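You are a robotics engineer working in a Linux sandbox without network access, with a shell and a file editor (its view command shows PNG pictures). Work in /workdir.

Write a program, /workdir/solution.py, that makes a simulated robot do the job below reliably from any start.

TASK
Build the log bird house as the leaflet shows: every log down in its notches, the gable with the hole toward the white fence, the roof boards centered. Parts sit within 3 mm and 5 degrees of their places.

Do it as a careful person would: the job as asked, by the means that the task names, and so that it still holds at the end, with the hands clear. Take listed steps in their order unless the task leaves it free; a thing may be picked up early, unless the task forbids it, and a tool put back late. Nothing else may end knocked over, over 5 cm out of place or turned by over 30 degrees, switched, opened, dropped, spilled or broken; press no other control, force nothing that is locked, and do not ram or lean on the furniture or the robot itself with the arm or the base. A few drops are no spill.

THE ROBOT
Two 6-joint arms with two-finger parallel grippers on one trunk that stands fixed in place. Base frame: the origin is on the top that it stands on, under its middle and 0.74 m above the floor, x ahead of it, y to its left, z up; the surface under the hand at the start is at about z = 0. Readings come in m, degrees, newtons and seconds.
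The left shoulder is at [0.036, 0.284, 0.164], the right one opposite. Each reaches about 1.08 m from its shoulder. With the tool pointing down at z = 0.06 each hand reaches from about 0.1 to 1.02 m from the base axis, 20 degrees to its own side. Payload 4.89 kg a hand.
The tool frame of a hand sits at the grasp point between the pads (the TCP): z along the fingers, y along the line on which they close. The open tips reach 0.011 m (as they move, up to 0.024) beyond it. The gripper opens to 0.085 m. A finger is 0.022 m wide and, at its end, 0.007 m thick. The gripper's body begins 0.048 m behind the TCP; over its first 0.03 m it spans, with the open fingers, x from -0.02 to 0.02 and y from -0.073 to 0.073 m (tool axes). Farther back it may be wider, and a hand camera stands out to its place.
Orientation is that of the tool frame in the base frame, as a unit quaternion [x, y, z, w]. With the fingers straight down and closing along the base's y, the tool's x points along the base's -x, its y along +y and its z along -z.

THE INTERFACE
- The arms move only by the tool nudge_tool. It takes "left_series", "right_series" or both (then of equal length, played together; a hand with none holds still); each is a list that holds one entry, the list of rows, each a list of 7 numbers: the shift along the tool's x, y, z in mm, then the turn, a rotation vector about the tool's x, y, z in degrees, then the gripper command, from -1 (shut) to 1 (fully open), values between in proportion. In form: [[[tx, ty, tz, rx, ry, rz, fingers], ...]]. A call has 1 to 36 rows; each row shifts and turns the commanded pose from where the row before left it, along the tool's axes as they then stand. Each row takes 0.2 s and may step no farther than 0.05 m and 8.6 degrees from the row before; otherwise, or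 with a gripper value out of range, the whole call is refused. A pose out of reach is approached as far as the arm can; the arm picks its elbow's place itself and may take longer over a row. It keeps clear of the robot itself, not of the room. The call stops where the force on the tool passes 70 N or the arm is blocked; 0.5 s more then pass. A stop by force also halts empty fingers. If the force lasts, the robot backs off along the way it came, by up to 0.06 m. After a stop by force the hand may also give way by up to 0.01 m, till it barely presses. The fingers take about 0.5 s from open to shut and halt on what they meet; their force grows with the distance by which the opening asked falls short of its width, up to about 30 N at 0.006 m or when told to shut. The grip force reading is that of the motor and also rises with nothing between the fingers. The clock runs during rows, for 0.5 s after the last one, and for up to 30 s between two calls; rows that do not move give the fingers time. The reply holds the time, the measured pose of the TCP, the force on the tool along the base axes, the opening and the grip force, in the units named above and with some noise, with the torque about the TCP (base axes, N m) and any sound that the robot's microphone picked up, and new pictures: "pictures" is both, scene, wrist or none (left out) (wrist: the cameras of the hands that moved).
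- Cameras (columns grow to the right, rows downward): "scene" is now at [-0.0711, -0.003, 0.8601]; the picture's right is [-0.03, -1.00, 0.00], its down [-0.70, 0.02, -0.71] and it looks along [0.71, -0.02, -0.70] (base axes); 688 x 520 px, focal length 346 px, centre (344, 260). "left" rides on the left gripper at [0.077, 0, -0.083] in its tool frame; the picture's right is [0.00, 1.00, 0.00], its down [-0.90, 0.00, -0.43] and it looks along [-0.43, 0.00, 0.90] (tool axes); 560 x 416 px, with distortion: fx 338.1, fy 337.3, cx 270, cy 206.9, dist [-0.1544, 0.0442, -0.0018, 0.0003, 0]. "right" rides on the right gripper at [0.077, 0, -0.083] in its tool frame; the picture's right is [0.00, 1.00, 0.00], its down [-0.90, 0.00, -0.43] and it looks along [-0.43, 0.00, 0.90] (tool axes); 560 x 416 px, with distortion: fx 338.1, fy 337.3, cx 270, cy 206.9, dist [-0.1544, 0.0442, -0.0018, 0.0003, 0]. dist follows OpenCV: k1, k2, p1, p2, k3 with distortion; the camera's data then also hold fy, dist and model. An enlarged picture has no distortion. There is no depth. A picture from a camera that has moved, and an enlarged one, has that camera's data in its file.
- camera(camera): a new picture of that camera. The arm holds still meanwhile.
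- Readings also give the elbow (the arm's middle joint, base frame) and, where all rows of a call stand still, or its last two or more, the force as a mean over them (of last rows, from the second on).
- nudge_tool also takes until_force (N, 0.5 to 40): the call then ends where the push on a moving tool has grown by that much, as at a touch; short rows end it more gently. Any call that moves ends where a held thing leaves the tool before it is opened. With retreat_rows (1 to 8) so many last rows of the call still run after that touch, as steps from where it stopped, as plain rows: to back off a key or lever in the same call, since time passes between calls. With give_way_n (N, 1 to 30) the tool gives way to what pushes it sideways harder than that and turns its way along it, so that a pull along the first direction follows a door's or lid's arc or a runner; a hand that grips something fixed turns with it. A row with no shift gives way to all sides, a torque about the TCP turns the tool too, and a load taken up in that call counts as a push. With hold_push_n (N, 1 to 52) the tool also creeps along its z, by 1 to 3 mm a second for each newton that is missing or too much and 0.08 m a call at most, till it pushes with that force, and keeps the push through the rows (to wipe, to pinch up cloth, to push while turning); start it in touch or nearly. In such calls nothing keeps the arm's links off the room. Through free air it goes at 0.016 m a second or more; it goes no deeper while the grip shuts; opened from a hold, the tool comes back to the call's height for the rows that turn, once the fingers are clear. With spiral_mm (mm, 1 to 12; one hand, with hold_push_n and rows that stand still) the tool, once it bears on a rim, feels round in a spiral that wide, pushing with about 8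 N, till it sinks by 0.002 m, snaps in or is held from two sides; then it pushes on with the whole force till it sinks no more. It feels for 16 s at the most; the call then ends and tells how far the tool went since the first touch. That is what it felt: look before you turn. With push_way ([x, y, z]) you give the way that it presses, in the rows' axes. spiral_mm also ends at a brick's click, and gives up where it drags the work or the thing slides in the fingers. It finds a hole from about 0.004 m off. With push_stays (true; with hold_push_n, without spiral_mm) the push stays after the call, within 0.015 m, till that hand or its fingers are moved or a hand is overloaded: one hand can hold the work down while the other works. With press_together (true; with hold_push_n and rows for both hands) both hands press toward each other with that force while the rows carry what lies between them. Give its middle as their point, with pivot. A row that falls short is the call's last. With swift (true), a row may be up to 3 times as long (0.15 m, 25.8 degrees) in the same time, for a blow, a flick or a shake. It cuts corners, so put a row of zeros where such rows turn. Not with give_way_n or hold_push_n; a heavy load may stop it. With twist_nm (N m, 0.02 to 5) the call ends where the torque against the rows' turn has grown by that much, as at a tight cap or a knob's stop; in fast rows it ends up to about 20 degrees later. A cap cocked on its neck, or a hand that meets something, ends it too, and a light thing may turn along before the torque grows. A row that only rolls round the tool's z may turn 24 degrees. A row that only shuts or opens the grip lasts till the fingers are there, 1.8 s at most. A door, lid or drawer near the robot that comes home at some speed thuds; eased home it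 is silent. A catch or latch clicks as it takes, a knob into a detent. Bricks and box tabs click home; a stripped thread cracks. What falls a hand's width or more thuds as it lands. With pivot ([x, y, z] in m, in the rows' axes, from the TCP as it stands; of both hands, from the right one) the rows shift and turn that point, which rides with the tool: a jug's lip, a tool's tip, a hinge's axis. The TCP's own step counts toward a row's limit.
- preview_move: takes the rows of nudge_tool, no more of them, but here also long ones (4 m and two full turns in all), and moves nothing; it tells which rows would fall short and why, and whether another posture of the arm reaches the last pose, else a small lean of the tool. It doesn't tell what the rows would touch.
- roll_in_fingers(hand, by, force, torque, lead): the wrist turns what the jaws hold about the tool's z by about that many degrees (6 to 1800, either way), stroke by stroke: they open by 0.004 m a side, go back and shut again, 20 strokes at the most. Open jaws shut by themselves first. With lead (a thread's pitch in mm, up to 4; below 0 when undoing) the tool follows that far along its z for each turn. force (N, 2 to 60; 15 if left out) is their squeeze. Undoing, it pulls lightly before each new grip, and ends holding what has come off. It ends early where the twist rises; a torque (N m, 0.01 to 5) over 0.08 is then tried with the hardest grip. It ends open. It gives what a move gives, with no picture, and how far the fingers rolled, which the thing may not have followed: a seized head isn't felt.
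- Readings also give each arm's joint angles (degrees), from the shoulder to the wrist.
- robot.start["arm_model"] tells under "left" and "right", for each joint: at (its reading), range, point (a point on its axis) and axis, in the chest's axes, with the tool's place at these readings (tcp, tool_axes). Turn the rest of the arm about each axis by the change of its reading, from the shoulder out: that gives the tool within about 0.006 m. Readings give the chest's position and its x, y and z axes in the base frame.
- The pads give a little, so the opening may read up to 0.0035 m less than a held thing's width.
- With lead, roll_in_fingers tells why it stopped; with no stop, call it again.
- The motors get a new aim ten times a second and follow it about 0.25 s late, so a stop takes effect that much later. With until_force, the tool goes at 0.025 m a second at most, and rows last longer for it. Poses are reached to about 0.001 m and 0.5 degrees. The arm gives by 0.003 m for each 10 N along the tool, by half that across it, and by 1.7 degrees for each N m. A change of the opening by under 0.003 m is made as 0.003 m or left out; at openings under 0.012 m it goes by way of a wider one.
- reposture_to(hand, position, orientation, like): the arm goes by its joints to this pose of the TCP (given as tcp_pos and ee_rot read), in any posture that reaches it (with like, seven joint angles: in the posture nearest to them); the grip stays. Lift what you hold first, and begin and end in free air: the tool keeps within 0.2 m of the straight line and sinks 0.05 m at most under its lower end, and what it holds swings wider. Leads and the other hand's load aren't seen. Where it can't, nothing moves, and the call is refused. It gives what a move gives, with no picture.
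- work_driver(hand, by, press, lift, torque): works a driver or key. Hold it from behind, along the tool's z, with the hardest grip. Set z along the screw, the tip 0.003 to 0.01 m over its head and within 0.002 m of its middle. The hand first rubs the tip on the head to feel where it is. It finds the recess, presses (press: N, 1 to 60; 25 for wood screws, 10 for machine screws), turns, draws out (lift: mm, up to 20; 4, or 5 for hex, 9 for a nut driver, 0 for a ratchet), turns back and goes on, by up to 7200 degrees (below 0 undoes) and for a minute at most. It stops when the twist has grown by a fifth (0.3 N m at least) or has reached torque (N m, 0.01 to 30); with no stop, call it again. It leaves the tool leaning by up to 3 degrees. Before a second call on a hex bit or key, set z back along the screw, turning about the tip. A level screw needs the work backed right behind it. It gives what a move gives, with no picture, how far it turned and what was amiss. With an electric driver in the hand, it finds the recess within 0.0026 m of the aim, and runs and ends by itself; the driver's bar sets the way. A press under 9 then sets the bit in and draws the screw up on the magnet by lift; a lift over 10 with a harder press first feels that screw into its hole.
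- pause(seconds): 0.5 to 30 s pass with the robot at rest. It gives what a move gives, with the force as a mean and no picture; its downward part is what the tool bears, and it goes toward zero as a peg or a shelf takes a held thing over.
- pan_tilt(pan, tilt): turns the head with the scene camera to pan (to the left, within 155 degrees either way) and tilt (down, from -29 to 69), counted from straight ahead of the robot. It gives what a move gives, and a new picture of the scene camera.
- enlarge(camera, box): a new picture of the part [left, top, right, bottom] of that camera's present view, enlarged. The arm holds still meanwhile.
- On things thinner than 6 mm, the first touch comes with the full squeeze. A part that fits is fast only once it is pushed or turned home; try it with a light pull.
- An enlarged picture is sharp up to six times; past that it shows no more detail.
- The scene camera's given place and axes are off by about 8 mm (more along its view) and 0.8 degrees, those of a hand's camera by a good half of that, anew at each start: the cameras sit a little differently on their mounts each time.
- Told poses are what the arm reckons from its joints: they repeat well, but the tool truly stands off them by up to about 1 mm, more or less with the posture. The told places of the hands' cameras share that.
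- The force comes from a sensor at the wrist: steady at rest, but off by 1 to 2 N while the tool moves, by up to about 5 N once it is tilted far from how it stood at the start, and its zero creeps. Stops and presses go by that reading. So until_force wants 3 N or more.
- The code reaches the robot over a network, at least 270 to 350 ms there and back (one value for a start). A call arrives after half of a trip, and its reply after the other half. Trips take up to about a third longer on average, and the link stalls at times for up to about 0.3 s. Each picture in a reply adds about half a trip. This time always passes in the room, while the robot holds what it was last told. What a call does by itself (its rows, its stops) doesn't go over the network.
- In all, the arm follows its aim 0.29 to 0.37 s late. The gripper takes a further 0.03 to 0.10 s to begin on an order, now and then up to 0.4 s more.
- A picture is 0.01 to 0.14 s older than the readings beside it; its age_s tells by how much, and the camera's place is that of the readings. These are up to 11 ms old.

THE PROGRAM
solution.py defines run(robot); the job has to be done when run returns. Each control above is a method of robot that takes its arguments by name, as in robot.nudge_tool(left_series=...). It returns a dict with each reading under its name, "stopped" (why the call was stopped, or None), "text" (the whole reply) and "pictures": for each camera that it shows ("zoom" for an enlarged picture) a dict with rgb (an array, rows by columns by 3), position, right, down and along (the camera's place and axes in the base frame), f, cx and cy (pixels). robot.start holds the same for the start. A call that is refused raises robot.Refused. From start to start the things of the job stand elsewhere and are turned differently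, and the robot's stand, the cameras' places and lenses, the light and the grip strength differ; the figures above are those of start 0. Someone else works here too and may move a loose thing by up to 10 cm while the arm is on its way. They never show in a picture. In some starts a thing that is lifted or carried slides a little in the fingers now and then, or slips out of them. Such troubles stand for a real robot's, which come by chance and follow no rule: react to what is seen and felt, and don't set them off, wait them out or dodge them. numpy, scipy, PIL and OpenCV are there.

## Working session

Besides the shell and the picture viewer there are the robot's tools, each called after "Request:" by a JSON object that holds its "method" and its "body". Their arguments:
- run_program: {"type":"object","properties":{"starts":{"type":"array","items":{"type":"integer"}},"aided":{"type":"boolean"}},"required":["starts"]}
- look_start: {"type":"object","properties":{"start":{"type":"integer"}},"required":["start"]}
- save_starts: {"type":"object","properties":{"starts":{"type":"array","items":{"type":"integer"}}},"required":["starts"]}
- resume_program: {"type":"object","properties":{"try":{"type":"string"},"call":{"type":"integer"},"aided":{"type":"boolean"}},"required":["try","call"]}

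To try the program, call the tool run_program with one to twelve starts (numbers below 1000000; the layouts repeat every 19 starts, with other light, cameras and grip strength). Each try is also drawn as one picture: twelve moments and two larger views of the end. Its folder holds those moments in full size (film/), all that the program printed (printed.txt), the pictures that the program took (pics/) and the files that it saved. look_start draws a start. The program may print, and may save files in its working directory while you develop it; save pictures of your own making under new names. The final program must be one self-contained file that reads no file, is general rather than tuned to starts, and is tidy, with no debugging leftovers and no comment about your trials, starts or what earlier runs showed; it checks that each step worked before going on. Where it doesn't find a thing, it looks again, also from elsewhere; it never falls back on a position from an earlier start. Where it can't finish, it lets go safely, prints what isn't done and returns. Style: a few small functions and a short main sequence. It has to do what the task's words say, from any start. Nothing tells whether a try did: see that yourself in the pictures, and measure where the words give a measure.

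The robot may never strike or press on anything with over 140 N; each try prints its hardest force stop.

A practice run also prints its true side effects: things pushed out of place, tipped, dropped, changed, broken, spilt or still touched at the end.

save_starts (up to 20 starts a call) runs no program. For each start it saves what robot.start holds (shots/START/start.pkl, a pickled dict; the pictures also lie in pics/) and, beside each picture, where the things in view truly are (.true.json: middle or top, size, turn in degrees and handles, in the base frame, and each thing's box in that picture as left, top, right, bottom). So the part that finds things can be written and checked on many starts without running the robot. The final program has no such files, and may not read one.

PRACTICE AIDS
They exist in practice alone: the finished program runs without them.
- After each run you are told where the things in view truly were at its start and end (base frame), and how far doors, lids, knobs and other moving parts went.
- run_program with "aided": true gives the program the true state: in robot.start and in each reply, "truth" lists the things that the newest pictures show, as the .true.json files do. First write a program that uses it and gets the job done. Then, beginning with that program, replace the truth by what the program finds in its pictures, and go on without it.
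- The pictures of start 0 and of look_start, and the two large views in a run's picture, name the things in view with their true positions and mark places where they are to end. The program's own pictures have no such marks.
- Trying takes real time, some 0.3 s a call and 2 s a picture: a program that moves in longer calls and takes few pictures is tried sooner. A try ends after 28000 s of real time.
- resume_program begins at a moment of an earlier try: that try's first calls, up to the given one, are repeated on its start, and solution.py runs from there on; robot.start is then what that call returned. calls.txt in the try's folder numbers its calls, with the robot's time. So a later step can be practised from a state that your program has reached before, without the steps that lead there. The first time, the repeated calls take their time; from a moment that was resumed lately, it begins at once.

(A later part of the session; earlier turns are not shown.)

```bash
cd /workdir && cat src/c_robot.py src/d_arm.py src/e_plan.py
```

```text
# ---------------------------------------------------------------- the robot's build

SIDES = {'left': 1, 'right': -1}
WIDE_OPEN = 0.085
DOWN = np.diag([-1.0, 1.0, -1.0, 1.0])
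LENS = shift(0.077, 0, -0.083) @ turn('y', -25.5) @ turn('z', 90)
WRIST, UPPER_ARM, FOREARM = 0.242, 0.425, 0.392
UP = np.array([0.0, 0.0, 1.0])
PLENTY = 0.03

PALM = Shape([block((-20, 20), (-73, 73), (-90, -48)), block((-55, -30), (-18, 18), (-127, -88)),
              block((35, 102), (-18, 18), (-125, -78))], one_box=False)


def pointing(x, y, z, yaw=0, tilt=0, lean=0):
    """A tool's pose; with no tilt or lean its fingers point straight down."""
    return shift(x, y, z) @ turn('z', yaw) @ turn('y', tilt) @ turn('x', lean) @ DOWN


def fingertip(width):
    """How far the tips reach beyond the tool's origin."""
    return np.sqrt(0.057 ** 2 - (width / 2 - 0.0055) ** 2) - 0.0327


@functools.lru_cache(None)
def fingers(millimetres):
    half, tip = millimetres / 2, fingertip(millimetres * MM) / MM
    pads = [block((-11, 11), (s * half, s * (half + 8)), (tip - 38, tip)) for s in (-1, 1)]
    knuckles = [block((-15, 15), (s * half, s * (half + 31)), (-48, tip - 36)) for s in (-1, 1)]
    return Shape(pads + knuckles, one_box=False)


@functools.lru_cache(None)
def finger_screen(millimetres):
    """A little more than what the fingers hide from a camera."""
    half, tip = millimetres / 2, fingertip(millimetres * MM) / MM
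    pads = [np.r_[block((-13, 13), (s * (half - 1.5), s * (half + 11)), (tip + 2,)),
                  block((-16, 16), (s * (half - 1.5), s * (half + 19)), (tip - 40,))] for s in (-1, 1)]
    knuckles = [np.r_[block((-17, 17), (s * (half - 1.5), s * (half + 27)), (tip - 35,)),
                      block((-22, 22), (s * 4, s * 73), (-52, -90))] for s in (-1, 1)]
    return Shape(pads + knuckles)


def arm_axes(side, place, way):
    """The arm's base and wrist, and its directions ahead, inward and along the wrist, for a tool's place and z."""
    s = SIDES[side]
    base, wrist = np.array([0.06, 0.42 * s, 0.164]), place - WRIST * way
    x, y, _ = (wrist - base).T
    heading = np.arctan2(y, x) + s * np.arcsin(np.minimum(0.134 / np.hypot(x, y), 1))
    ahead = np.column_stack([np.cos(heading), np.sin(heading), 0 * x])
    leftward = np.cross(UP, ahead)
    return base, wrist, ahead, -s * leftward, unit(np.cross(way, leftward))


def rolls(side, poses):
    """The angle of the last joint."""
    x, z = poses[:, :3, 0], poses[:, :3, 2]
    along = arm_axes(side, poses[:, :3, 3], z)[4]
    return np.arctan2((x * np.cross(z, along)).sum(1), -(x * along).sum(1))


def links(side, poses):
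    """The arm's links as capsules (from, to, radius) for tool poses, and how far within easy reach these are."""
    z = poses[:, :3, 2]
    base, wrist, ahead, inward, along = arm_axes(side, poses[:, :3, 3], z)
    hinge = wrist - 0.1 * along
    out, up = ((hinge - base) * ahead).sum(1), hinge[:, 2] - base[2]
    span = np.hypot(out, up)
    lean = np.arctan2(out, up) - np.arccos(np.minimum((UPPER_ARM ** 2 + span ** 2 - FOREARM ** 2) / (2 * UPPER_ARM * span), 1))
    upper = ahead * np.sin(lean)[:, None] + UP * np.cos(lean)[:, None]
    shoulder = base + 0.138 * inward
    elbow = base + 0.007 * inward + UPPER_ARM * upper
    below = 0.03 * (ahead * np.cos(lean)[:, None] - UP * np.sin(lean)[:, None])
    corners = [shoulder + below + way * 0.036 * inward for way in (-1, 1)]
    capsules = [(corner, corner + 0.44 * upper, 0.032) for corner in corners]
    capsules += [(shoulder, shoulder + 0.42 * upper, 0.058), (shoulder - 0.1 * inward, shoulder + 0.04 * inward, 0.06),
                 (elbow - 0.025 * inward, elbow + 0.17 * inward, 0.058), (elbow, hinge - 0.127 * inward, 0.038),
                 (hinge - 0.165 * inward, hinge, 0.04), (hinge - 0.035 * along, wrist, 0.04),
                 (wrist - 0.037 * z, wrist + 0.117 * z, 0.04)]
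    limits = [span - 0.3, 2 * (0.808 - span), 0.1 * (168 * DEG - abs(rolls(side, poses))),
              0.3 * (0.93 - abs((z * inward).sum(1))), 0.2 * (along[:, 2] + 0.8), 0.2 * ((along * ahead).sum(1) + 0.1)]
    return capsules, np.min(limits, 0)


def blend(side, a, b, shares):
    """Poses on the way from a to b; the last joint turns evenly and so stays in its range."""
    ends = np.array([a, b])
    weights = np.column_stack([1 - shares, shares])
    place, z, roll = weights @ ends[:, :3, 3], unit(weights @ ends[:, :3, 2]), weights @ rolls(side, ends)[:, None]
    along = arm_axes(side, place, z)[4]
    x = np.sin(roll) * np.cross(z, along) - np.cos(roll) * along
    poses = np.tile(np.eye(4), (len(shares), 1, 1))
    poses[:, :3] = np.stack([x, np.cross(z, x), z, place], -1)
    return poses


# ---------------------------------------------------------------- clearances

def boxes_of(bodies):
    """Obstacles are rounded boxes: the way into their frame, their half sizes and their rounding."""
    return [(inv(pose @ shift(*middle)), half, 0.0) for shape, pose in bodies for middle, half in shape.boxes]


def capsule_box(a, b, radius):
    pose = shift(*(a + b) / 2)
    pose[:3, :3] = np.linalg.svd((b - a)[None])[2].T
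    return inv(pose), np.array([np.linalg.norm(b - a) / 2, 0, 0]), radius


def arm_boxes(side, pose, width):
    capsules = [capsule_box(a[0], b[0], radius) for a, b, radius in links(side, pose[None])[0]]
    return capsules + boxes_of([(PALM, pose), (fingers(round(width / MM)), pose)])


def clearance(clouds, boxes):
    """For each cloud of points its least distance from the boxes, up to a distance that is plenty."""
    def distance(points, back, half, radius):
        x, y, z = np.moveaxis(abs(apply(back, points)) - half, -1, 0)
        return np.sqrt(x.clip(0) ** 2 + y.clip(0) ** 2 + z.clip(0) ** 2) + np.maximum(x, np.maximum(y, z)).clip(None, 0) - radius

    middles = clouds.mean(1)
    sizes = np.linalg.norm(clouds - middles[:, None], axis=-1).max(1)
    least = np.full(len(clouds), PLENTY + 0.07)
    for box in boxes:
        near = np.flatnonzero(distance(middles, *box) - sizes < least)
        if len(near):
            least[near] = np.minimum(least[near], distance(clouds[near], *box).min(1))
    return least


def shape_clearance(shape, poses, boxes):
    return clearance(shape.skin @ poses[:, :3, :3].transpose(0, 2, 1) + poses[:, None, :3, 3], boxes)


def arm_clearance(side, poses, boxes):
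    """The room that is left around the arm and the palm, beyond what they need; below zero where out of reach."""
    capsules, room = links(side, poses)
    room = np.minimum(room, PLENTY)
    for a, b, radius in capsules:
        left = room > -0.02
        shares = np.linspace(0, 1, 2 + int(np.linalg.norm(b[0] - a[0]) / 0.02))[:, None]
        points = a[left, None] + (b - a)[left, None] * shares
        room[left] = np.minimum(room[left], clearance(points, boxes) - radius - 0.007)
    left = room > -0.02
    room[left] = np.minimum(room[left], shape_clearance(PALM, poses[left], boxes) - 0.007)
    return room


# ---------------------------------------------------------------- an arm

class Arm:
    """One arm: its moves, its camera and what it holds (part, at the pose hold within the tool's frame)."""

    def __init__(self, robot, side):
        self.robot, self.side = robot, side
        self.rest = pointing(0.45, 0.3 * SIDES[side], 0.42)
        self.mount, self.bias = np.eye(4), np.zeros(3)
        self.asked = WIDE_OPEN
        self.part = self.hold = None
        self.read(robot.start)
        self.pose = self.measured

    def read(self, reply):
        self.measured = shift(*(reply[self.side + '_tcp_pos'] + self.bias))
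        self.measured[:3, :3] = Rotation.from_quat(reply[self.side + '_ee_rot']).as_matrix()
        self.width = reply[self.side + '_gripper_width']
        self.force = np.array(reply[self.side + '_contact_force'])  #D

    def nudge(self, steps, **options):
        rows = [[*map(float, step / STEP_UNITS), 2 * self.asked / WIDE_OPEN - 1] for step in steps]
        return self.robot.nudge_tool(**{self.side + '_series': [rows]}, **options)

    def play(self, poses, **options):
        """Runs through the poses, one to a row. Tells why it stopped short, if it did."""
        for first in range(0, len(poses), 36):
            chain = [self.pose, *poses[first:first + 36]]
            reply = self.nudge([untwist(inv(a) @ b) for a, b in zip(chain, chain[1:])], pictures='none', **options)
            self.read(reply)
            self.pose = chain[-1]
            if reply['stopped']:
                self.pose = self.measured
                return reply['stopped']
        return None

    def rows_to(self, start, goal, pace):
        """Poses from start to goal that begin and end gently."""
        fine = blend(self.side, start, goal, np.linspace(0, 1, 13))
        count = int(np.ceil(12 * max(effort(a, b, pace) for a, b in zip(fine, fine[1:])) + 1.05))
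        weights = np.r_[0.3, 0.7, np.ones(count - 3), 0.7, 0.3] if count > 2 else np.ones(count)
        return list(blend(self.side, start, goal, np.cumsum(weights) / weights.sum()))

    def follow(self, *goals, pace=1.0, **options):
        stops = [self.pose, *goals]
        return self.play([pose for a, b in zip(stops, stops[1:]) for pose in self.rows_to(a, b, pace)], **options)

    def grip(self, opening):
        self.asked = min(opening, WIDE_OPEN)
        self.play([self.pose])

    def look(self):
        """A view from the hand. Its camera's place tells the tool's pose more steadily than the readings do."""
        reply = self.nudge([np.zeros(6)], pictures='wrist')
        view = View(reply['pictures'][self.side], self.mount)
        self.pose = view.told @ inv(LENS)
        self.bias = self.pose[:3, 3] - reply[self.side + '_tcp_pos']
        self.read(reply)
        view.screens = [(finger_screen(round(self.width / MM)), self.pose)]
        return view

    def room(self, poses, boxes):
        """The room that is left around the arm, its fingers and what they hold."""
        room = arm_clearance(self.side, poses, boxes)
        near = room > -0.02
        tips = shape_clearance(fingers(round(max(self.asked, self.width) / MM)), poses[near], boxes)
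        if self.part:
            tips = np.minimum(tips, shape_clearance(self.part.kind.shape, poses[near] @ self.hold, boxes))
        room[near] = np.minimum(room[near], tips - 3 * MM)
        return room

    def route(self, goal, boxes):
        """The stops on the best way to a goal: short, and well clear of the boxes."""
        stops = [self.pose, goal, self.rest]
        for end in (self.pose, goal):
            stops += [shift(z=rise) @ end for rise in (0.04, 0.1, 0.18)]
            stops += list(blend(self.side, shift(z=0.04) @ end, self.rest, np.array([0.15, 0.35, 0.6])))
        rooms = self.room(np.array(stops), boxes)
        costs = np.zeros((len(stops), len(stops)))
        for i, j in itertools.combinations(np.flatnonzero((rooms > 0) | (np.arange(len(stops)) < 2)), 2):
            rows = effort(stops[i], stops[j], 1) + abs(np.ptp(rolls(self.side, np.array([stops[i], stops[j]])))) / (16 * DEG)
            room = self.room(blend(self.side, stops[i], stops[j], np.linspace(0, 1, 4 + int(2 * rows))), boxes)
            if room.min() > min(0, rooms[i] - MM, rooms[j] - MM):
                costs[i, j] = 3 + rows * (1 + 6 * np.mean((1 - room / PLENTY) ** 2))
        before = shortest_path(costs, directed=False, indices=1, return_predecessors=True)[1]
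        if before[0] < 0:
            raise Trouble(f'the {self.side} arm finds no free way')
        way = [before[0]]
        while way[-1] != 1:
            way.append(before[way[-1]])
        return [stops[i] for i in way]


def effort(a, b, pace):
    """How many rows it takes from one pose to another."""
    distance, angle = gap(a, b)
    return max(distance / (0.045 * pace), angle / 8)


# ---------------------------------------------------------------- parts, their places and the ways to hold them

class Kind:
    """What the parts of one kind share: a shape, the turns that leave it the same, and grasps.

    A hold is (roll about x, width, height of the line that the tool aims at, how far below it the tips reach,
    offsets along x), in degrees and mm. Each is tried with the tool tilted about its closing line.
    """

    def __init__(self, name, shape, tint, turns, mark, holds):
        self.name, self.shape, self.tint = name, shape, tint
        self.turns = np.array([shift()] + [turn(axis, 180) for axis in turns])
        corners = np.concatenate(shape.solids)
        self.rests = [shift(z=-corners[:, 2].min())]
        self.spine = np.linspace(-0.95, 0.95, 9)[:, None] * (corners[:, 0].max(), 0, 0) + UP * (corners[:, 2].min() + 4.5 * MM)
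        grasps = []
        for roll, width, level, reach, offsets in holds:
            for offset, tilt in itertools.product(offsets, (0, -8, 8, -16, 16, -25, 25, -35, 35, -45, 45, -55, 55)):
                beyond = (reach - 11 * np.sin(abs(tilt) * DEG)) / np.cos(tilt * DEG)
                tool = turn('x', roll) @ shift(offset * MM, 0, level * MM) @ turn('y', tilt) @ DOWN
                tool = tool @ shift(z=beyond * MM - fingertip(width * MM))
                x, y, z = apply(inv(tool @ LENS), np.array(mark) * MM)
                cost = (tilt / 25) ** 2 + (offset / 30) ** 2 + max(-tilt / 12, 0) ** 2 + 3 * (abs(y) > 0.55 * z)
                grasps.append((tool, width, turn('x', roll)[:3, 2], cost))
        tools = np.array([grasp[0] for grasp in grasps])
        roomy = shape_clearance(PALM, tools, boxes_of([(shape, shift())])) > 5 * MM
        self.tools, self.widths, self.ways, self.costs = (np.array(column)[roomy] for column in zip(*grasps))


def log_kind(name, shape, notch):
    offsets = [0, -10, 10, -20, 20, -30, 30, -42, 42]
    offsets = [o for o in offsets if abs(o) < notch - 12] + [-notch - 20, notch + 20]
    holds = [(0, 20, 0, 8.3, offsets), (90, 22, 0, 7.5, offsets), (45, 23, 0, 8.5, offsets), (135, 23, 0, 8.5, offsets)]
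    return Kind(name, shape, 'wood', 'xyz', (10 - notch, 0, 8), holds)


SHORT_LOG, LONG_LOG = log_kind('short log', SHORT, 45), log_kind('long log', LONG, 60)
GABLE_END = Kind('gable', GABLE, 'wood', 'z', (-76, 0, 15), [(0, 20, 30, 10, (0, -12, 12, -24, 24, -36, 36))])
ROOF_BOARD = Kind('roof board', BOARD, 'green', 'xyz', (-90, 0, 4), [(0, 38, 0, 1.5, (0, -10, 10, -20, 20, -30, 30, -45, 45, -60, 60))])
KINDS = SHORT_LOG, LONG_LOG, GABLE_END, ROOF_BOARD


class Part:
    """A loose part; hole tells for a gable whether it is the one with the hole."""

    def __init__(self, kind, pose):
        self.kind, self.pose, self.hole = kind, pose, None

    @property
    def body(self):
        return self.kind.shape, self.pose

    @property
    def spine(self):
        return apply(self.pose, self.kind.spine)

    def matches(self, other):
        return other.kind is self.kind and min(np.linalg.norm(self.spine - spine, axis=1).max() for spine in (other.spine, other.spine[::-1])) < 0.03

    def runs_into(self, bodies):
        return clearance(self.spine[None], boxes_of(bodies))[0] < 2 * MM


class Place:
    """Where a part belongs on the floor, and where the fingers let go of it."""

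    def __init__(self, name, kind, pose, release=shift(), hole=None):
        self.name, self.kind, self.pose, self.release, self.hole = name, kind, pose, pose @ release, hole


def leaflet_steps():
    """The places, step by step as on the leaflet."""
    steps = []
    for layer in range(3):
        z = (33 + 22 * layer) * MM
        steps.append([Place(f'short log in layer {layer + 1}', SHORT_LOG, shift(x * MM, 0, z) @ turn('z', 90)) for x in (60, -60)])
        steps.append([Place(f'long log in layer {layer + 1}', LONG_LOG, shift(0, y * MM, z + 11 * MM)) for y in (45, -45)])
    top = shift(z=88 * MM)
    steps.append([Place(name, GABLE_END, top @ shift(x * MM) @ turn('z', 90), hole=x > 0)
                  for name, x in (('gable with the hole', 60), ('plain gable', -60))])
    steps.append([Place('ridge log', LONG_LOG, top @ shift(z=(RIDGE_SEAT + 5.5) * MM))])
    slopes = [top @ turn('z', side) @ shift(0, -EAVE[0] * MM, EAVE[1] * MM) @ turn('x', PITCH) for side in (0, 180)]
    steps.append([Place('lower roof board', ROOF_BOARD, s @ shift(0, 19 * MM, 4.5 * MM), shift(0, 1 * MM, 0.5 * MM)) for s in slopes])
    steps.append([Place('upper roof board', ROOF_BOARD, s @ shift(0, 57 * MM, 4.5 * MM), shift(0, 6.5 * MM, 7.5 * MM)) for s in slopes])
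    return steps


def backed_off(tools, ways, distance):
    tools = tools.copy()
    tools[..., :3, 3] += ways * distance
    return tools


def grasp_costs(side, kind, pose, boxes, spare, rise):
    """For each grasp of a kind, on a part at this pose: how cramped it is (inf where it won't do) and the tool's pose."""
    frames = (pose @ kind.turns)[:, None]
    tools, ways = frames @ kind.tools, (frames[..., :3, :3] @ kind.ways[..., None])[..., 0]
    room = np.where(tools[..., 2, 2] < -0.45, PLENTY, -1.0)
    for width, distance in itertools.product(set(kind.widths), (0, rise / 2, rise)):
        left = (room > 0) & (kind.widths == width)
        poses = backed_off(tools[left], ways[left], distance)
        free = shape_clearance(fingers(width + spare), poses, boxes) > 0.8 * MM
        room[left] = np.where(free, room[left], -1)
        left &= room > 0
        if left.any():
            room[left] = np.minimum(room[left], arm_clearance(side, poses[free], boxes))
    costs = np.where(room > 0, 2 * (1 - room / 0.015).clip(0) ** 2, np.inf)
    best, each = costs.argmin(0), np.arange(len(kind.tools))
    return costs[best, each], tools[best, each]
```

```bash
cd /workdir && cat src/f_find.py src/g_bench.py src/h_work.py
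```

```text
# ---------------------------------------------------------------- finding things on the table

CELL = 3 * MM
CELLS = np.stack(np.meshgrid(np.arange(0.2, 1.25, CELL), np.arange(-0.85, 0.85, CELL), [0], indexing='ij'), -1)[:, :, 0]


def tints(rgb):
    """How surely colours are those of bare wood and of green paint, from -1 to 1."""
    r, g, b = np.moveaxis(np.log(rgb + 8), -1, 0)
    return {'wood': ((r - b - 0.02) / 0.12).clip(-1, 1), 'green': ((g - (r + b) / 2 - 0.15) / 0.08).clip(-1, 1)}


def table_maps(views, known, height):
    """The tints at a height above the table, seen from above; zero where no view shows it."""
    points = CELLS + UP * height
    known = [(shape.crate, pose) for shape, pose in known]
    maps, count = {'wood': 0, 'green': 0}, 1e-6
    for view in views:
        seen = view.shows(points, known)
        count = count + seen
        for name, tint in tints(view.colours(view.project(points))).items():
            maps[name] = maps[name] + tint * seen
    return {name: (total / count).astype(np.float32) for name, total in maps.items()}


def rectangles(tint, length, width):
    """Poses on the table where a rectangle of that size stands out from a map, the clearest first."""
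    reach = int(np.hypot(length, width) / 2 / CELL) + 4
    around = np.stack(np.meshgrid(*[np.arange(-reach, reach + 1) * CELL] * 2, [0], indexing='ij'), -1)[:, :, 0]
    yaws, scores = np.arange(-90, 90, 4), []
    for yaw in yaws:
        x, y, _ = np.moveaxis(abs(apply(turn('z', -yaw), around)), -1, 0)
        inside = (x < length / 2) & (y < width / 2 - 2 * MM)
        flanks = (x < length / 2) & (abs(y - width / 2 - 6 * MM) < 3.5 * MM)
        scores.append(cv2.filter2D(tint, -1, 0.6 * inside / inside.sum() - 0.4 * flanks / flanks.sum()))
    best, yaw = np.max(scores, 0), yaws[np.argmax(scores, 0)]
    while best.max() > 0.4:
        cell = np.unravel_index(best.argmax(), best.shape)
        pose = shift(*CELLS[cell]) @ turn('z', yaw[cell])
        yield pose
        x, y, _ = np.moveaxis(abs(apply(inv(pose), CELLS)), -1, 0)
        best[(x < 0.6 * length) & (y < 0.7 * width)] = 0


def views_showing(views, pose, count, others=()):
    """The few views that show the most of what lies around a pose, from nearest."""
    points = apply(pose, block((-70, 0, 70), (-10, 10), (25,)))
    worth = [view.shows(points, others).sum() / np.linalg.norm(view.pose[:3, 3] - pose[:3, 3]) for view in views]
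    return [views[i] for i in np.argsort(worth)[::-1][:count] if worth[i] > 0]


def find_floor(views):
    """The floor's frame, as well as cameras that aren't set yet tell it."""
    for middle in itertools.islice(rectangles(table_maps(views, [], 20 * MM)['wood'], 0.235, 0.18), 3):
        near = views_showing(views, middle, 3)
        frames = [middle @ turn('z', yaw) @ shift(-17.5 * MM) for yaw in (0, 180)]
        fits = max(([Fit([view], FLOOR, frame, (20, 20, 8, 1, 1, 4)) for view in near] for frame in frames),
                   key=lambda fits: sum(fit.support for fit in fits))
        best = max(fits, key=lambda fit: fit.support)
        if best.match > 0.5:
            return level(best.pose)
    return None


def find_stand(views, x, yaws):
    """The fit of a leaflet stand that stands about x ahead."""
    guesses = [shift(x, y) @ turn('z', yaw) for y in np.arange(-0.18, 0.19, 0.06) for yaw in yaws]
    fits = [Fit([view], STAND, guess, (35, 35, 4, 0.5, 0.5, 5)) for guess in guesses for view in views]
    best = sorted(fits, key=lambda fit: -fit.support)[:4]
    return max((Fit(views, STAND, level(fit.pose), (12, 12, 2, 0.3, 0.3, 2)) for fit in best), key=lambda fit: fit.support)


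def find_rail(views):
    fits = [Fit(views, RAIL_TOP, shift(0, y), (0.1, 30, 5, 0.5, 0.3, 0.5)) for y in np.arange(-0.8, -0.5, 0.05)]
    return max(fits, key=lambda fit: fit.support)


def stands_out(fit, tint):
    """Whether a fitted outline has the tint within it, and less of it around."""
    inside, outside = (np.concatenate([tints(o.view.colours(o.pixels[None] + o.normals * step))[tint][0] for o in fit.outlines
                                       if len(o.points)]).mean() for step in (-4, 4))
    return inside > 0.4 and inside - outside > 0.4


def identify(views, spot, kinds, known):
    """The kind and the fit that explain a bar at a spot best."""
    near = views_showing(views, spot, 3, known)
    fits = [(kind, Fit(near, [(kind.shape, shift())], spot @ kind.rests[0], (22, 7, 2, 2, 0.5, 4), known)) for kind in kinds]
    return max(fits, key=lambda pair: pair[1].support)


def find_parts(views, known):
    """The parts that lie loose in the views, apart from the known bodies."""
    found, maps = [], table_maps(views, known, 12 * MM)
    for tint, width in (('wood', 0.022), ('green', 0.038)):
        for spot in itertools.islice(rectangles(maps[tint], 0.16, width), 30):
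            kind, fit = identify(views, spot, [kind for kind in KINDS if kind.tint == tint], known)
            if fit.match > 0.45 and stands_out(fit, tint):
                found.append((fit.support, Part(kind, fit.pose)))
                found[-1][1].fit = fit  #D
    parts = []
    for _, part in sorted(found, key=lambda pair: -pair[0]):
        if not part.runs_into(known + [other.body for other in parts]):
            parts.append(part)
    return parts


def ring_contrast(view, gable):
    """How clearly a view shows the rim of a hole on a gable's face."""
    face = np.sign(apply(inv(gable), view.pose[:3, 3])[1])
    around = np.linspace(0, 2 * np.pi, 24, endpoint=False)
    rings = np.array([[(r * np.cos(a), 10 * face, 27.6 + r * np.sin(a)) for a in around] for r in (9, 15)]) * MM
    inner, outer = np.log(view.colours(view.project(apply(gable, rings))) + 15)
    return np.median(np.linalg.norm(inner - outer, axis=1))


# ---------------------------------------------------------------- the bench: what stands where, and looking at it

UNSEEN = [(Shape([block((350, 1200), (-700, 700), (0, 70))]), shift())]
AIMS = np.array([pointing(0, 0, 0, *angles) for angles in itertools.product(range(-180, 180, 30), range(-45, 46, 15), range(-45, 46, 15))])


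class Bench:
    """The arms, and the things around them as they were last seen."""

    def __init__(self, robot):
        self.left, self.right = self.arms = [Arm(robot, side) for side in SIDES]
        self.floor = None
        self.stands, self.rail, self.loose, self.built = [], [], [], []

    def house(self):
        """The bodies of the floor and of what is built on it, in the floor's frame."""
        return FLOOR + [(place.kind.shape, place.pose) for place in self.built]

    def fixtures(self):
        return [body for stand in self.stands for body in moved(stand, STAND)] + moved(self.floor, self.house())

    def bodies(self, but=None):
        return self.fixtures() + [part.body for part in self.loose if part is not but]

    def boxes(self, arm, but=None, extra=(), resting=False):
        """All that an arm has to keep clear of, the other arm included, as it stands or at rest."""
        other = self.other(arm)
        bodies = TABLE + self.rail + self.bodies(but) + list(extra)
        return boxes_of(bodies) + arm_boxes(other.side, other.rest if resting else other.pose, other.width)

    def other(self, arm):
        return self.right if arm is self.left else self.left

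    def travel(self, arm, goal, extra=()):
        if max(gap(arm.pose, goal) / np.array([MM, 0.3])) > 1:
            why = arm.follow(*arm.route(goal, self.boxes(arm, extra=extra)))
            if why or gap(arm.measured, goal)[0] > 0.015:
                raise Trouble(f'the {arm.side} arm did not get through ({why})')

    def take_turn(self, arm):
        """Gets the other arm out of the way."""
        other = self.other(arm)
        self.travel(other, other.rest)

    def view_of(self, arm, point, distance, wish=None, toward=None, aside=0):
        """Looks at a point from about that far, with the tool turned as wished or the sight along toward, if there is room."""
        self.take_turn(arm)
        sight = (LENS @ turn('x', 10) @ turn('y', aside))[:3, 2]
        stretches = np.repeat([1, 1.2, 1.45, 1.8], len(AIMS))
        poses = np.tile(AIMS, (4, 1, 1))
        rays = poses[:, :3, :3] @ sight
        poses[:, :3, 3] = point - rays * (distance * stretches)[:, None] - poses[:, :3, :3] @ LENS[:3, 3]
        turns = Rotation.from_matrix(poses[:, :3, :3] @ (arm.pose if wish is None else wish)[:3, :3].T).magnitude()
        costs = (turns / ((150 if wish is None else 30) * DEG)) ** 2 + (np.log(stretches) / 0.2) ** 2
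        if wish is None:
            costs += (np.arccos((rays @ unit(toward)).clip(-1, 1)) / (15 * DEG)) ** 2
        boxes = self.boxes(arm, extra=UNSEEN)
        for batch in np.array_split(np.argsort(costs), 12):
            roomy = batch[arm.room(poses[batch], boxes) > 0.015]
            if len(roomy):
                arm.asked = 0
                self.travel(arm, poses[roomy[0]], UNSEEN)
                return arm.look()
        raise Trouble(f'the {arm.side} hand has no room to look')

    def high_views(self, x, y, z, yaw, tilt):
        """A view by each hand from a pose that is above anything on the table."""
        views = []
        for arm in self.arms:
            s, arm.asked = SIDES[arm.side], 0
            arm.follow(shift(z=max(0, z - arm.pose[2, 3])) @ arm.pose, pointing(x, y * s, z, yaw * s, tilt))
            views.append(arm.look())
            arm.follow(arm.rest)
        return views

    def find_stands(self):
        views = self.high_views(0.36, 0.23, 0.45, -90, -5)
        near = self.stands[0][0, 3] if self.stands else 0.075
        fits = [find_stand(views, near, (-4, 4)), find_stand(views, 0.555, (172, 180, 188))]
        print('stands', [(xyyaw(f.pose), round(f.match, 2)) for f in fits])  #D
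        self.stands = [level(fit.pose) for fit in fits if fit.match > 0.35]

    def find_floor(self):
        views = []
        for pose in ((0.68, 0.12, 0.38, 0, 5), (0.73, 0.2, 0.36, -90, 10), (0.6, 0.3, 0.42, 0, 0)):
            views += self.high_views(*pose)
            self.floor = find_floor(views)
            if self.floor is not None:
                return
        raise Trouble('the floor of the bird house is not found')

    def set_camera(self, arm):
        wishes = ((0, 0, 0.42, 22), (60, 30, 0.33, -12), (120, 0, 0.27, 0), (0, -15, 0.42, -22), (-60, 30, 0.33, 12), (-120, 0, 0.27, 0))
        middle = apply(self.floor, np.array([0.0175, 0, 0.02]))
        views = [self.view_of(arm, middle, far, pointing(0, 0, 0, yaw, tilt), aside=aside) for yaw, tilt, far, aside in wishes]
        arm.mount, self.floor = calibrate(views, self.floor)
        print(arm.side, 'mount', untwist(arm.mount) / np.repeat([MM, DEG], 3), xyyaw(self.floor))  #D

    def nearer(self, point):
        return self.left if point[1] > 0 else self.right

    def find_loose(self, spots):
        """Looks at spots of the table, and notes the parts that lie loose there."""
        views = [self.view_of(self.nearer(spot), spot, 0.45, toward=-UP) for spot in spots]
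        if not self.rail:
            rail = find_rail(views)
            self.rail = moved(shift(0, rail.pose[1, 3]), RAIL) if rail.match > 0.4 else []
            print('rail', xyyaw(rail.pose), rail.match)  #D
        known = self.fixtures() + self.rail

        def shown(part):
            return any(view.shows(part.spine + UP * 0.02, known).all() for view in views)

        found = find_parts(views, known)
        for part in found:
            if not shown(part) and not any(old.matches(part) for old in self.loose):
                views.append(self.view_of(self.nearer(part.pose[:3, 3]), part.pose[:3, 3], 0.35, toward=-UP))
        found = [part for part in find_parts(views, known) if shown(part)] if len(views) > len(spots) else list(filter(shown, found))
        for part, old in itertools.product(found, self.loose):
            part.hole = old.hole if old.matches(part) else part.hole
        self.loose = found + [old for old in self.loose if not shown(old) and not old.runs_into([part.body for part in found])]
        print('loose', len(views), len(self.loose), ' | '.join('%s %s %.2f' % (p.kind.name[0], xyyaw(p.pose).round(), p.fit.match) for p in found))  #D

    def find_holes(self):
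        for part in self.loose:
            if part.kind is GABLE_END and part.hole is None:
                middle = apply(part.pose, np.array([0, 0, 0.03]))
                arm = self.nearer(middle)
                across = part.pose[:3, 1] * np.sign(part.pose[:3, 1] @ (middle - arm.rest[:3, 3]))
                view = self.view_of(arm, middle, 0.22, toward=across - 0.9 * UP)
                fit = Fit([view], [(GABLE, shift())], part.pose, (6, 6, 1, 1, 0.5, 3), self.fixtures())
                part.hole = ring_contrast(view, fit.pose) > 0.25
                print('gable', xyyaw(fit.pose), fit.match, 'ring', ring_contrast(view, fit.pose))  #D

    def shift_stand(self, goal):
        """Lifts the nearer stand by the top edge of its card and sets it down at the goal."""
        start = self.stands[0]
        edge = STAND[0][1] @ shift(1.5 * MM, 0, 0.3)
        options = []
        for arm, yaw in itertools.product(self.arms, (90, -90)):
            grasp, other = edge @ turn('z', yaw) @ DOWN, self.other(arm)
            around = boxes_of(TABLE + self.fixtures()[len(STAND):]) + arm_boxes(other.side, other.rest, 0)
            room = min(arm_clearance(arm.side, np.array([stand @ grasp, stand @ grasp @ shift(z=-0.06)]),
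                                     around + boxes_of(moved(stand, STAND))).min() for stand in (start, goal))
            options.append((room, arm, grasp))
        print('stand options', [o[0] for o in options])  #D
        room, arm, grasp = max(options, key=lambda option: option[0])
        if room < 0:
            raise Trouble('the stand is out of reach')
        self.take_turn(arm)
        arm.asked = 0.04
        self.travel(arm, start @ grasp @ shift(z=-0.06))
        blocked = arm.follow(start @ grasp, pace=0.3, until_force=6)
        if not blocked:
            arm.grip(0)
            if 1 * MM < arm.width < 6 * MM:
                lift = shift(z=0.01)
                arm.follow(lift @ arm.pose, lift @ goal @ grasp, goal @ grasp, pace=0.25)
                self.stands[0] = goal
            arm.grip(0.04)
        arm.follow(arm.pose @ shift(z=-0.06))
        self.travel(arm, arm.rest)
        self.find_stands()
        return gap(self.stands[0], goal)[0] < 0.015


# ---------------------------------------------------------------- taking and placing

TAKE_SPARE, TAKE_RISE = 10, 0.065
PUT_SPARE, PUT_RISE = 5, 0.028


def take_costs(bench, arm, part):
    return grasp_costs(arm.side, part.kind, part.pose, bench.boxes(arm, part, resting=True), TAKE_SPARE, TAKE_RISE)


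def put_costs(bench, arm, place):
    costs, tools = grasp_costs(arm.side, place.kind, bench.floor @ place.release, bench.boxes(arm, resting=True), PUT_SPARE, PUT_RISE)
    return np.where(place.kind.ways[:, 2] > 0.99, costs, np.inf), tools


def plan(bench, places):
    """The easiest way to fill one of the places: the arm, the part, the grasp's number and the tool's pose for it, and the place."""
    options = []
    for arm in bench.arms:
        puts = [put_costs(bench, arm, place)[0] for place in places]
        for part in bench.loose:
            if part.kind is places[0].kind:
                takes, tools = take_costs(bench, arm, part)
                for place, put in zip(places, puts):
                    costs = part.kind.costs + takes + put
                    if part.hole == place.hole and np.isfinite(costs.min()):
                        options.append((costs.min(), arm, part, costs.argmin(), tools[costs.argmin()], place))
    if not options:
        raise Trouble(f'no {places[0].kind.name} can be brought to its place')
    return min(options, key=lambda option: option[0])[1:]


def take(bench, arm, part, grasp, tool):
    """Looks at a part from close by, grips it and lifts it."""
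    kind, hold = part.kind, inv(tool) @ part.pose
    width = kind.widths[grasp] * MM
    rise = shift(*(tool @ inv(kind.tools[grasp]))[:3, :3] @ kind.ways[grasp] * TAKE_RISE)
    bench.take_turn(arm)
    arm.asked = width + TAKE_SPARE * MM
    bench.travel(arm, rise @ tool)
    fit = Fit([arm.look()], [(kind.shape, shift())], part.pose, (22, 6, 1, 0.5, 0.5, 3), bench.bodies(part))
    print('  take', arm.side, kind.name, descr(kind, grasp), 'match %.2f' % fit.match, untwist(inv(part.pose) @ fit.pose) / STEP_UNITS)  #D
    if fit.match < 0.5 or not stands_out(fit, kind.tint):
        raise Trouble(f'the {kind.name} is not where it was')
    part.pose = fit.pose
    tool = part.pose @ inv(hold)
    arm.follow(rise @ tool)
    blocked = arm.follow(tool, pace=0.3, until_force=6)
    if not blocked:
        arm.grip(0)
    if blocked or abs(arm.width - width) > 2.5 * MM:
        print('  missed', blocked, arm.width)  #D
        arm.grip(width + TAKE_SPARE * MM)
        arm.follow(rise @ tool, pace=0.5)
        raise Trouble(f'the fingers missed the {kind.name}')
    bench.loose.remove(part)
    arm.part, arm.hold = part, hold
    arm.follow(rise @ tool, pace=0.5)


def check_hold(arm):
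    if arm.width < 0.01:
        kind, arm.part = arm.part.kind, None
        raise Trouble(f'the {kind.name} slipped out of the fingers')


def sight(bench, arm):
    """Measures, in one picture, how the part sits in the fingers and where the house stands."""
    view = arm.look()
    check_hold(arm)
    body = [(arm.part.kind.shape, shift())]
    held = Fit([view], body, arm.pose @ arm.hold, (8, 1.5, 1, 0.7, 0.3, 1))
    free = Fit([view], body, arm.pose @ arm.hold, (14, 1.5, 6, 1, 12, 1))  #D
    print('    free %.2f %.0f/%.0f' % (free.match, free.support, held.support), (untwist(inv(arm.pose @ arm.hold) @ free.pose) / STEP_UNITS)[[0, 2, 4]])  #D
    house = Fit([view], bench.house(), bench.floor, (5, 5, 1.5, 0.4, 0.4, 2), moved(held.pose, body))
    print('    held %.2f' % held.match, untwist(inv(arm.pose @ arm.hold) @ held.pose) / STEP_UNITS, (held.doubt / STEP_UNITS)[[0, 2, 4]], 'house %.2f' % house.match, untwist(inv(bench.floor) @ house.pose) / STEP_UNITS, (house.doubt / STEP_UNITS)[[0, 1, 2, 5]])  #D
    note('sight', view, [held, house])  #D
    if held.match < 0.4 or house.match < 0.35:
        raise Trouble('the part or the house is not seen where it should be')
    arm.hold, bench.floor = inv(arm.pose) @ held.pose, house.pose


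def put(bench, arm, place):
    """Lowers the held part into its place and lets go of it."""
    kind = place.kind

    def tool(flip, height):
        return bench.floor @ place.release @ shift(z=height) @ flip @ inv(arm.hold)

    check_hold(arm)
    boxes = bench.boxes(arm, resting=True)
    rooms = [arm_clearance(arm.side, np.array([tool(flip, 0), tool(flip, PUT_RISE)]), boxes).min() - (tool(flip, 0)[2, 2] > -0.3) for flip in kind.turns]
    flip = kind.turns[np.argmax(rooms)]
    bench.travel(arm, tool(flip, PUT_RISE))
    for _ in range(3):
        for height in (0.016, 0.016, 0.016, 0.016):
            sight(bench, arm)
            distance, angle = gap(arm.pose, tool(flip, height))
            if distance < 1 * MM and angle < 0.6:
                break
            arm.follow(tool(flip, height), pace=0.2)
        heights = np.r_[0.016, 0.014, np.arange(0.0125, -0.001, -1.25 * MM)]
        why = arm.play([tool(flip, height) for height in heights], until_force=5)
        short = untwist(inv(bench.floor @ place.release) @ arm.measured @ arm.hold)[2]
        print('    down', why, 'short %.1f' % (short / MM), arm.force)  #D
        if short < 3 * MM:
            break
        arm.follow(tool(flip, 0.016), pace=0.1)
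    else:
        raise Trouble(f'the {place.name} does not go down')
    arm.grip(arm.width + PUT_SPARE * MM)
    part, arm.part = arm.part, None
    arm.follow(tool(flip, PUT_RISE), pace=0.3)
    view = arm.look()
    body = [(kind.shape, shift())]
    house = Fit([view], bench.house(), bench.floor, (2, 2, 1, 0.3, 0.3, 1), moved(bench.floor @ place.pose, body))
    seated = Fit([view], body, house.pose @ place.pose, (5, 5, 5, 3, 3, 3), moved(house.pose, bench.house()))
    print('    seated %.2f' % seated.match, untwist(inv(house.pose @ place.pose) @ seated.pose) / STEP_UNITS, seated.doubt / STEP_UNITS, 'house %.2f' % house.match)  #D
    note('seated', view, [seated, house])  #D
    bench.built.append(place)
```

```bash
cd /workdir && cat dev/build.py dev/hook.py dev/main1.py dev/svy.py dev/feas3.py dev/hits.py dev/mn.py dev/rec.py; ls runs; ls start0/pics
```

```text
import sys,glob,re
parts=sys.argv[1:]
src=sorted(glob.glob('/workdir/src/*.py'))
if parts and len(parts[0])==1: src=[f for f in src if f.split('/')[-1][0]<=parts[0]]; parts=parts[1:]
text=''.join(open(f).read() for f in src+['/workdir/dev/%s.py'%p for p in parts])
if not parts: text=''.join(l for l in text.splitlines(True) if not l.rstrip().endswith('#D'))
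open('/workdir/solution.py','w').write(text)


# ---------------------------------------------------------------- dev only
import pickle as _pickle


class _Recorder:
    def __init__(self, robot):
        self._robot, self.start, self.Refused = robot, robot.start, robot.Refused
        self._file = open('log.pkl', 'wb')
        self._n = 0
        self._save('start', {}, robot.start)

    def _save(self, name, args, reply):
        slim = dict(reply)
        slim['pictures'] = {c: {k: v for k, v in p.items() if k != 'rgb'} for c, p in reply.get('pictures', {}).items()}
        _pickle.dump((name, args, slim), self._file)
        self._file.flush()

    def __getattr__(self, name):
        def call(**args):
            reply = getattr(self._robot, name)(**args)
            self._n += 1
            self._save(name, args, reply)
            text = reply.get('text', '')
            odd = [l for l in text.split('\n') if any(w in l for w in ('leant', 'stopped', 'thud', 'sound', 'short', 'heard'))]
            if odd:
                print('  [call %d t=%s] %s' % (self._n, reply.get('t'), ' | '.join(odd)))
            return reply
        return call


def xyyaw(p):
    return np.array([p[0, 3] * 1000, p[1, 3] * 1000, np.degrees(np.arctan2(p[1, 0], p[0, 0]))]).round(1)


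def dump(bench, name='state.pkl'):
    _pickle.dump(dict(floor=bench.floor, stands=bench.stands, rail=[p for _, p in bench.rail], mounts={a.side: a.mount for a in bench.arms},
                      loose=[(p.kind.name, p.pose, p.hole) for p in bench.loose]), open(name, 'wb'))


def descr(kind, i):
    G = kind.tools[i]
    s = G[0, 3] + G[0, 2] * (-(G[2, 3] - (0.03 if kind is GABLE_END else 0)) / (G[2, 2] or 1e-9))
    return '%+d/%+d' % (round(s * 1000), round(np.degrees(np.arcsin(-G[0, 2]))))


_notes = itertools.count()


def note(name, view, fits):
    im = cv2.resize(view.rgb.clip(0, 255).astype(np.uint8), None, fx=2, fy=2, interpolation=cv2.INTER_CUBIC)
    for fit, good in zip(fits, ((0, 255, 255), (0, 255, 0), (255, 255, 0))):
        for o in fit.outlines:
            if o.view is view:
                for p, f, c in zip(o.pixels, *o.nearest_edges(1.2)):
                    q = (p + 0.5) * 2 - 0.5
                    cv2.circle(im, (int(q[0] * 16), int(q[1] * 16)), 20, good if abs(f) < 1 and c > 0.5 else (255, 0, 0), -1, cv2.LINE_AA, 4)
    cv2.imwrite('n%03d_%s.jpg' % (next(_notes), name), im[:, :, ::-1])


_run = run


def run(robot):
    np.set_printoptions(precision=2, suppress=True, linewidth=170)
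    _run(_Recorder(robot))


def run(robot):
    bench = Bench(robot)
    bench.find_stands()
    bench.find_floor()
    for arm in bench.arms:
        bench.set_camera(arm)
    bench.take_turn(bench.left)
    bench.find_stands()
    home = bench.stands[0]
    leaflet = boxes_of(moved(bench.stands[1], STAND))
    spots = np.array([shift(x) for x in np.arange(0.2, 0.07, -0.005)])
    goal = spots[np.argmax(shape_clearance(STAND[1][0], spots, leaflet) > 0.012)]
    print('goal', xyyaw(goal), bench.shift_stand(goal))
    spots = [np.array([x, y * s, 0]) for s in (1, -1) for x, y in ((0.68, 0.14), (0.92, 0.12), (0.88, 0.42), (0.62, 0.42))]
    bench.find_loose(spots)
    bench.find_holes()
    dump(bench)
    for step in leaflet_steps():
        for attempt in range(6):
            places = [place for place in step if place not in bench.built]
            if not places:
                break
            try:
                arm, part, grasp, tool, place = plan(bench, places)
                print(place.name, 'call', robot._n)
                take(bench, arm, part, grasp, tool)
                put(bench, arm, place)
            except Trouble as trouble:
                print('TROUBLE', trouble)
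                if any(arm.part for arm in bench.arms) or 'brought' in str(trouble):
                    return
                bench.find_loose([part.pose[:3, 3]])
                bench.find_holes()
    bench.take_turn(bench.left)
    bench.take_turn(bench.right)
    print('back', bench.shift_stand(home))
import sys; sys.path.insert(0,'/workdir/dev')
from lib import *; from view import *; from rec import *
import json
exec(source('h'))
def views_of(run,mounts=None):
    L=load_log(run); out=[]; w={}
    for k,(name,a,r) in enumerate(L):
        for side in SIDES:
            if side+'_gripper_width' in r: w[side]=r[side+'_gripper_width']
        for side in (r['pictures'] if name!='start' else ()):
            if side not in SIDES: continue
            v=View(r['pictures'][side],mounts[side] if mounts else np.eye(4)); T=v.told@inv(LENS)
            v.screens=[(finger_screen(round(w[side]/MM)),T)]; v.side=side; v.tool=T; v.call=k; v.reply=r; out.append(v)
    return out
def truth(n):
    return json.load(open(f'/workdir/shots/{n%19}/pics/000_scene.true.json'))['things']
def xyyaw(p): return np.array([p[0,3]*1000,p[1,3]*1000,np.degrees(np.arctan2(p[1,0],p[0,0]))])
def floor_of(n):
    fl=truth(n)[0]; return shift(*fl['centre'][:2])@turn('z',fl['yaw']-90)@shift(-0.0175)
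def state(run): return pickle.load(open(f'/workdir/runs/{run}/state.pkl','rb'))
def tcp(r,side):
    T=shift(*r[side+'_tcp_pos']); T[:3,:3]=Rotation.from_quat(r[side+'_ee_rot']).as_matrix(); return T
def rows_of(L,k,side):
    T=tcp(L[k-1][2],side); out=[T]
    for row in L[k][1][side+'_series'][0]: T=T@twist(np.array(row[:6])*STEP_UNITS); out.append(T)
    return np.array(out)
exec(open('/workdir/dev/svy.py').read())
exec(open('/workdir/dev/hook.py').read().split('def descr')[1].join(['def descr','']).split('_notes')[0])
CB={0:.031,1:.04,2:.03,3:.03,4:-.02,5:.027,6:.03,7:.045,8:.097,9:-.017,10:-.09,11:-.08}
LF={0:(563,58,-171.5),1:(554,-58,176),2:(572,69,174),3:(554,-60,180),4:(554,-45,174),5:(566,-62,176),6:(539,68,177),7:(541,113,180),8:(557,42,-175),9:(563,-14,-177),10:(563,-120,-178),11:(555,-40,-177)}
def leaflet(n): lf=LF[n]; return shift(lf[0]*MM,lf[1]*MM)@turn('z',lf[2])
def spot(n,y,yaw=0):
    spots=np.array([shift(x,y)@turn('z',yaw) for x in np.arange(0.2,0.07,-0.005)])
    return spots[np.argmax(shape_clearance(STAND[1][0],spots,boxes_of(moved(leaflet(n),STAND)))>0.012)]
def table(n,stands):
    F=floor_of(n); fixed=TABLE+[b for s in stands for b in moved(s,STAND)]+moved(F,FLOOR); line=''
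    for k,step in enumerate(leaflet_steps()):
        step=sorted(step,key=lambda p:-(F@p.pose)[0 if p.kind in(SHORT_LOG,GABLE_END) else 1,3])
        for j,p in enumerate(step):
            if (k,j) in((0,0),(0,1),(4,0),(1,0),(1,1),(6,0),(7,0),(8,0),(8,1)):
                for side in SIDES:
                    c,T=grasp_costs(side,p.kind,F@p.release,boxes_of(fixed),5,0.028)
                    c=np.where(p.kind.ways[:,2]>.99,c+p.kind.costs,np.inf); i=c.argmin()
                    line+='%7s '%(descr(p.kind,i) if np.isfinite(c[i]) else '-')
                line+='|'
            fixed=fixed+[(p.kind.shape,F@p.pose)]
    return line
if __name__=='__main__':
    print('farshort0 nearshort0 | Llong Rlong | farshort2 | fargable | ridge | lowL lowR')
    for n in range(12): print('%2d'%n,table(n,[spot(n,0),leaflet(n)]))
exec(open('/workdir/dev/svy.py').read())
PLENTY=0.08
def report(side,T,stands):
    cards=boxes_of([b for s in stands for b in moved(s,STAND)])
    caps,e=links(side,T[None]); out=[]
    for a,b,r in caps:
        ts=np.linspace(0,1,41); d=clearance((a+(b-a)*ts[:,None])[:,None],cards); out.append('%.0f@%.2f'%(d.min()*1000,ts[d.argmin()]))
    # nearest card point in the frame of the hinge (along forearm, inward, normal)
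    a,b,_=caps[3]; u=unit(b[0]-a[0]); w=unit(caps[4][1][0]-caps[4][0][0]); R=np.array([u,w,np.cross(u,w)])
    pts=np.concatenate([apply(s@STAND[0][1],np.c_[np.full(200,.0015),np.linspace(-.208,.208,200),np.full(200,.306)]) for s in stands])
    q=(pts-b[0])@R.T; i=np.argmin(np.hypot(q[:,0].clip(0),np.hypot(q[:,2],(abs(q[:,1]-.05)-.07).clip(0)))+0.3*abs(q[:,0]))
    print(' '.join(out),'| edge in forearm-end frame',q[i]*1000,'dir',R@unit(pts[i-1]-pts[i]))
if __name__=='__main__':
    stands=[shift(.0595,.0318),shift(.5628,.0577)@turn('z',-171.7)]
    L=load_log('011_start0')
    for k in (15,28,38): report('left',tcp(L[k][2],'left'),stands)
    L=load_log('010_start0'); report('left',tcp(L[103][2],'left'),state('010_start0')['stands'])
import sys,glob; sys.path.insert(0,'/workdir/dev')
from view import *
run=sys.argv[1]; ims=[cv2.imread(glob.glob(f'/workdir/runs/{run}/n{int(k):03d}_*.jpg')[0])[:,:,::-1] for k in sys.argv[4:]]
mont(ims,int(sys.argv[2]),scale=float(sys.argv[3]))
import pickle,glob,cv2
def load_log(run):
    d=f'/workdir/runs/{run}'
    out=[]
    with open(d+'/log.pkl','rb') as f:
        while True:
            try: out.append(pickle.load(f))
            except EOFError: break
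    files={}
    for p in sorted(glob.glob(d+'/pics/*.png'),key=lambda p:int(p.split('/')[-1].split('_')[0])):
        files.setdefault(p.split('_')[-1][:-4],[]).append(p)
    class Pic(dict):
        def __missing__(self,k):
            if k=='rgb': return cv2.imread(self['file'])[:,:,::-1].copy()
            raise KeyError(k)
    for name,args,r in out:
        for c in r['pictures']:
            r['pictures'][c]=Pic(r['pictures'][c]); r['pictures'][c]['file']=files[c].pop(0) if files.get(c) else None
    return out
002_start1
003_start0
004_start0
005_start0
006_start0
007_start0
007_start1
007_start10
007_start11
007_start2
007_start3
007_start4
007_start5
007_start6
007_start7
007_start8
007_start9
008_start4
009_start0
010_start0
011_start0
012_start0
000_left.json
000_left.png
000_right.json
000_right.png
000_scene.json
000_scene.png
```

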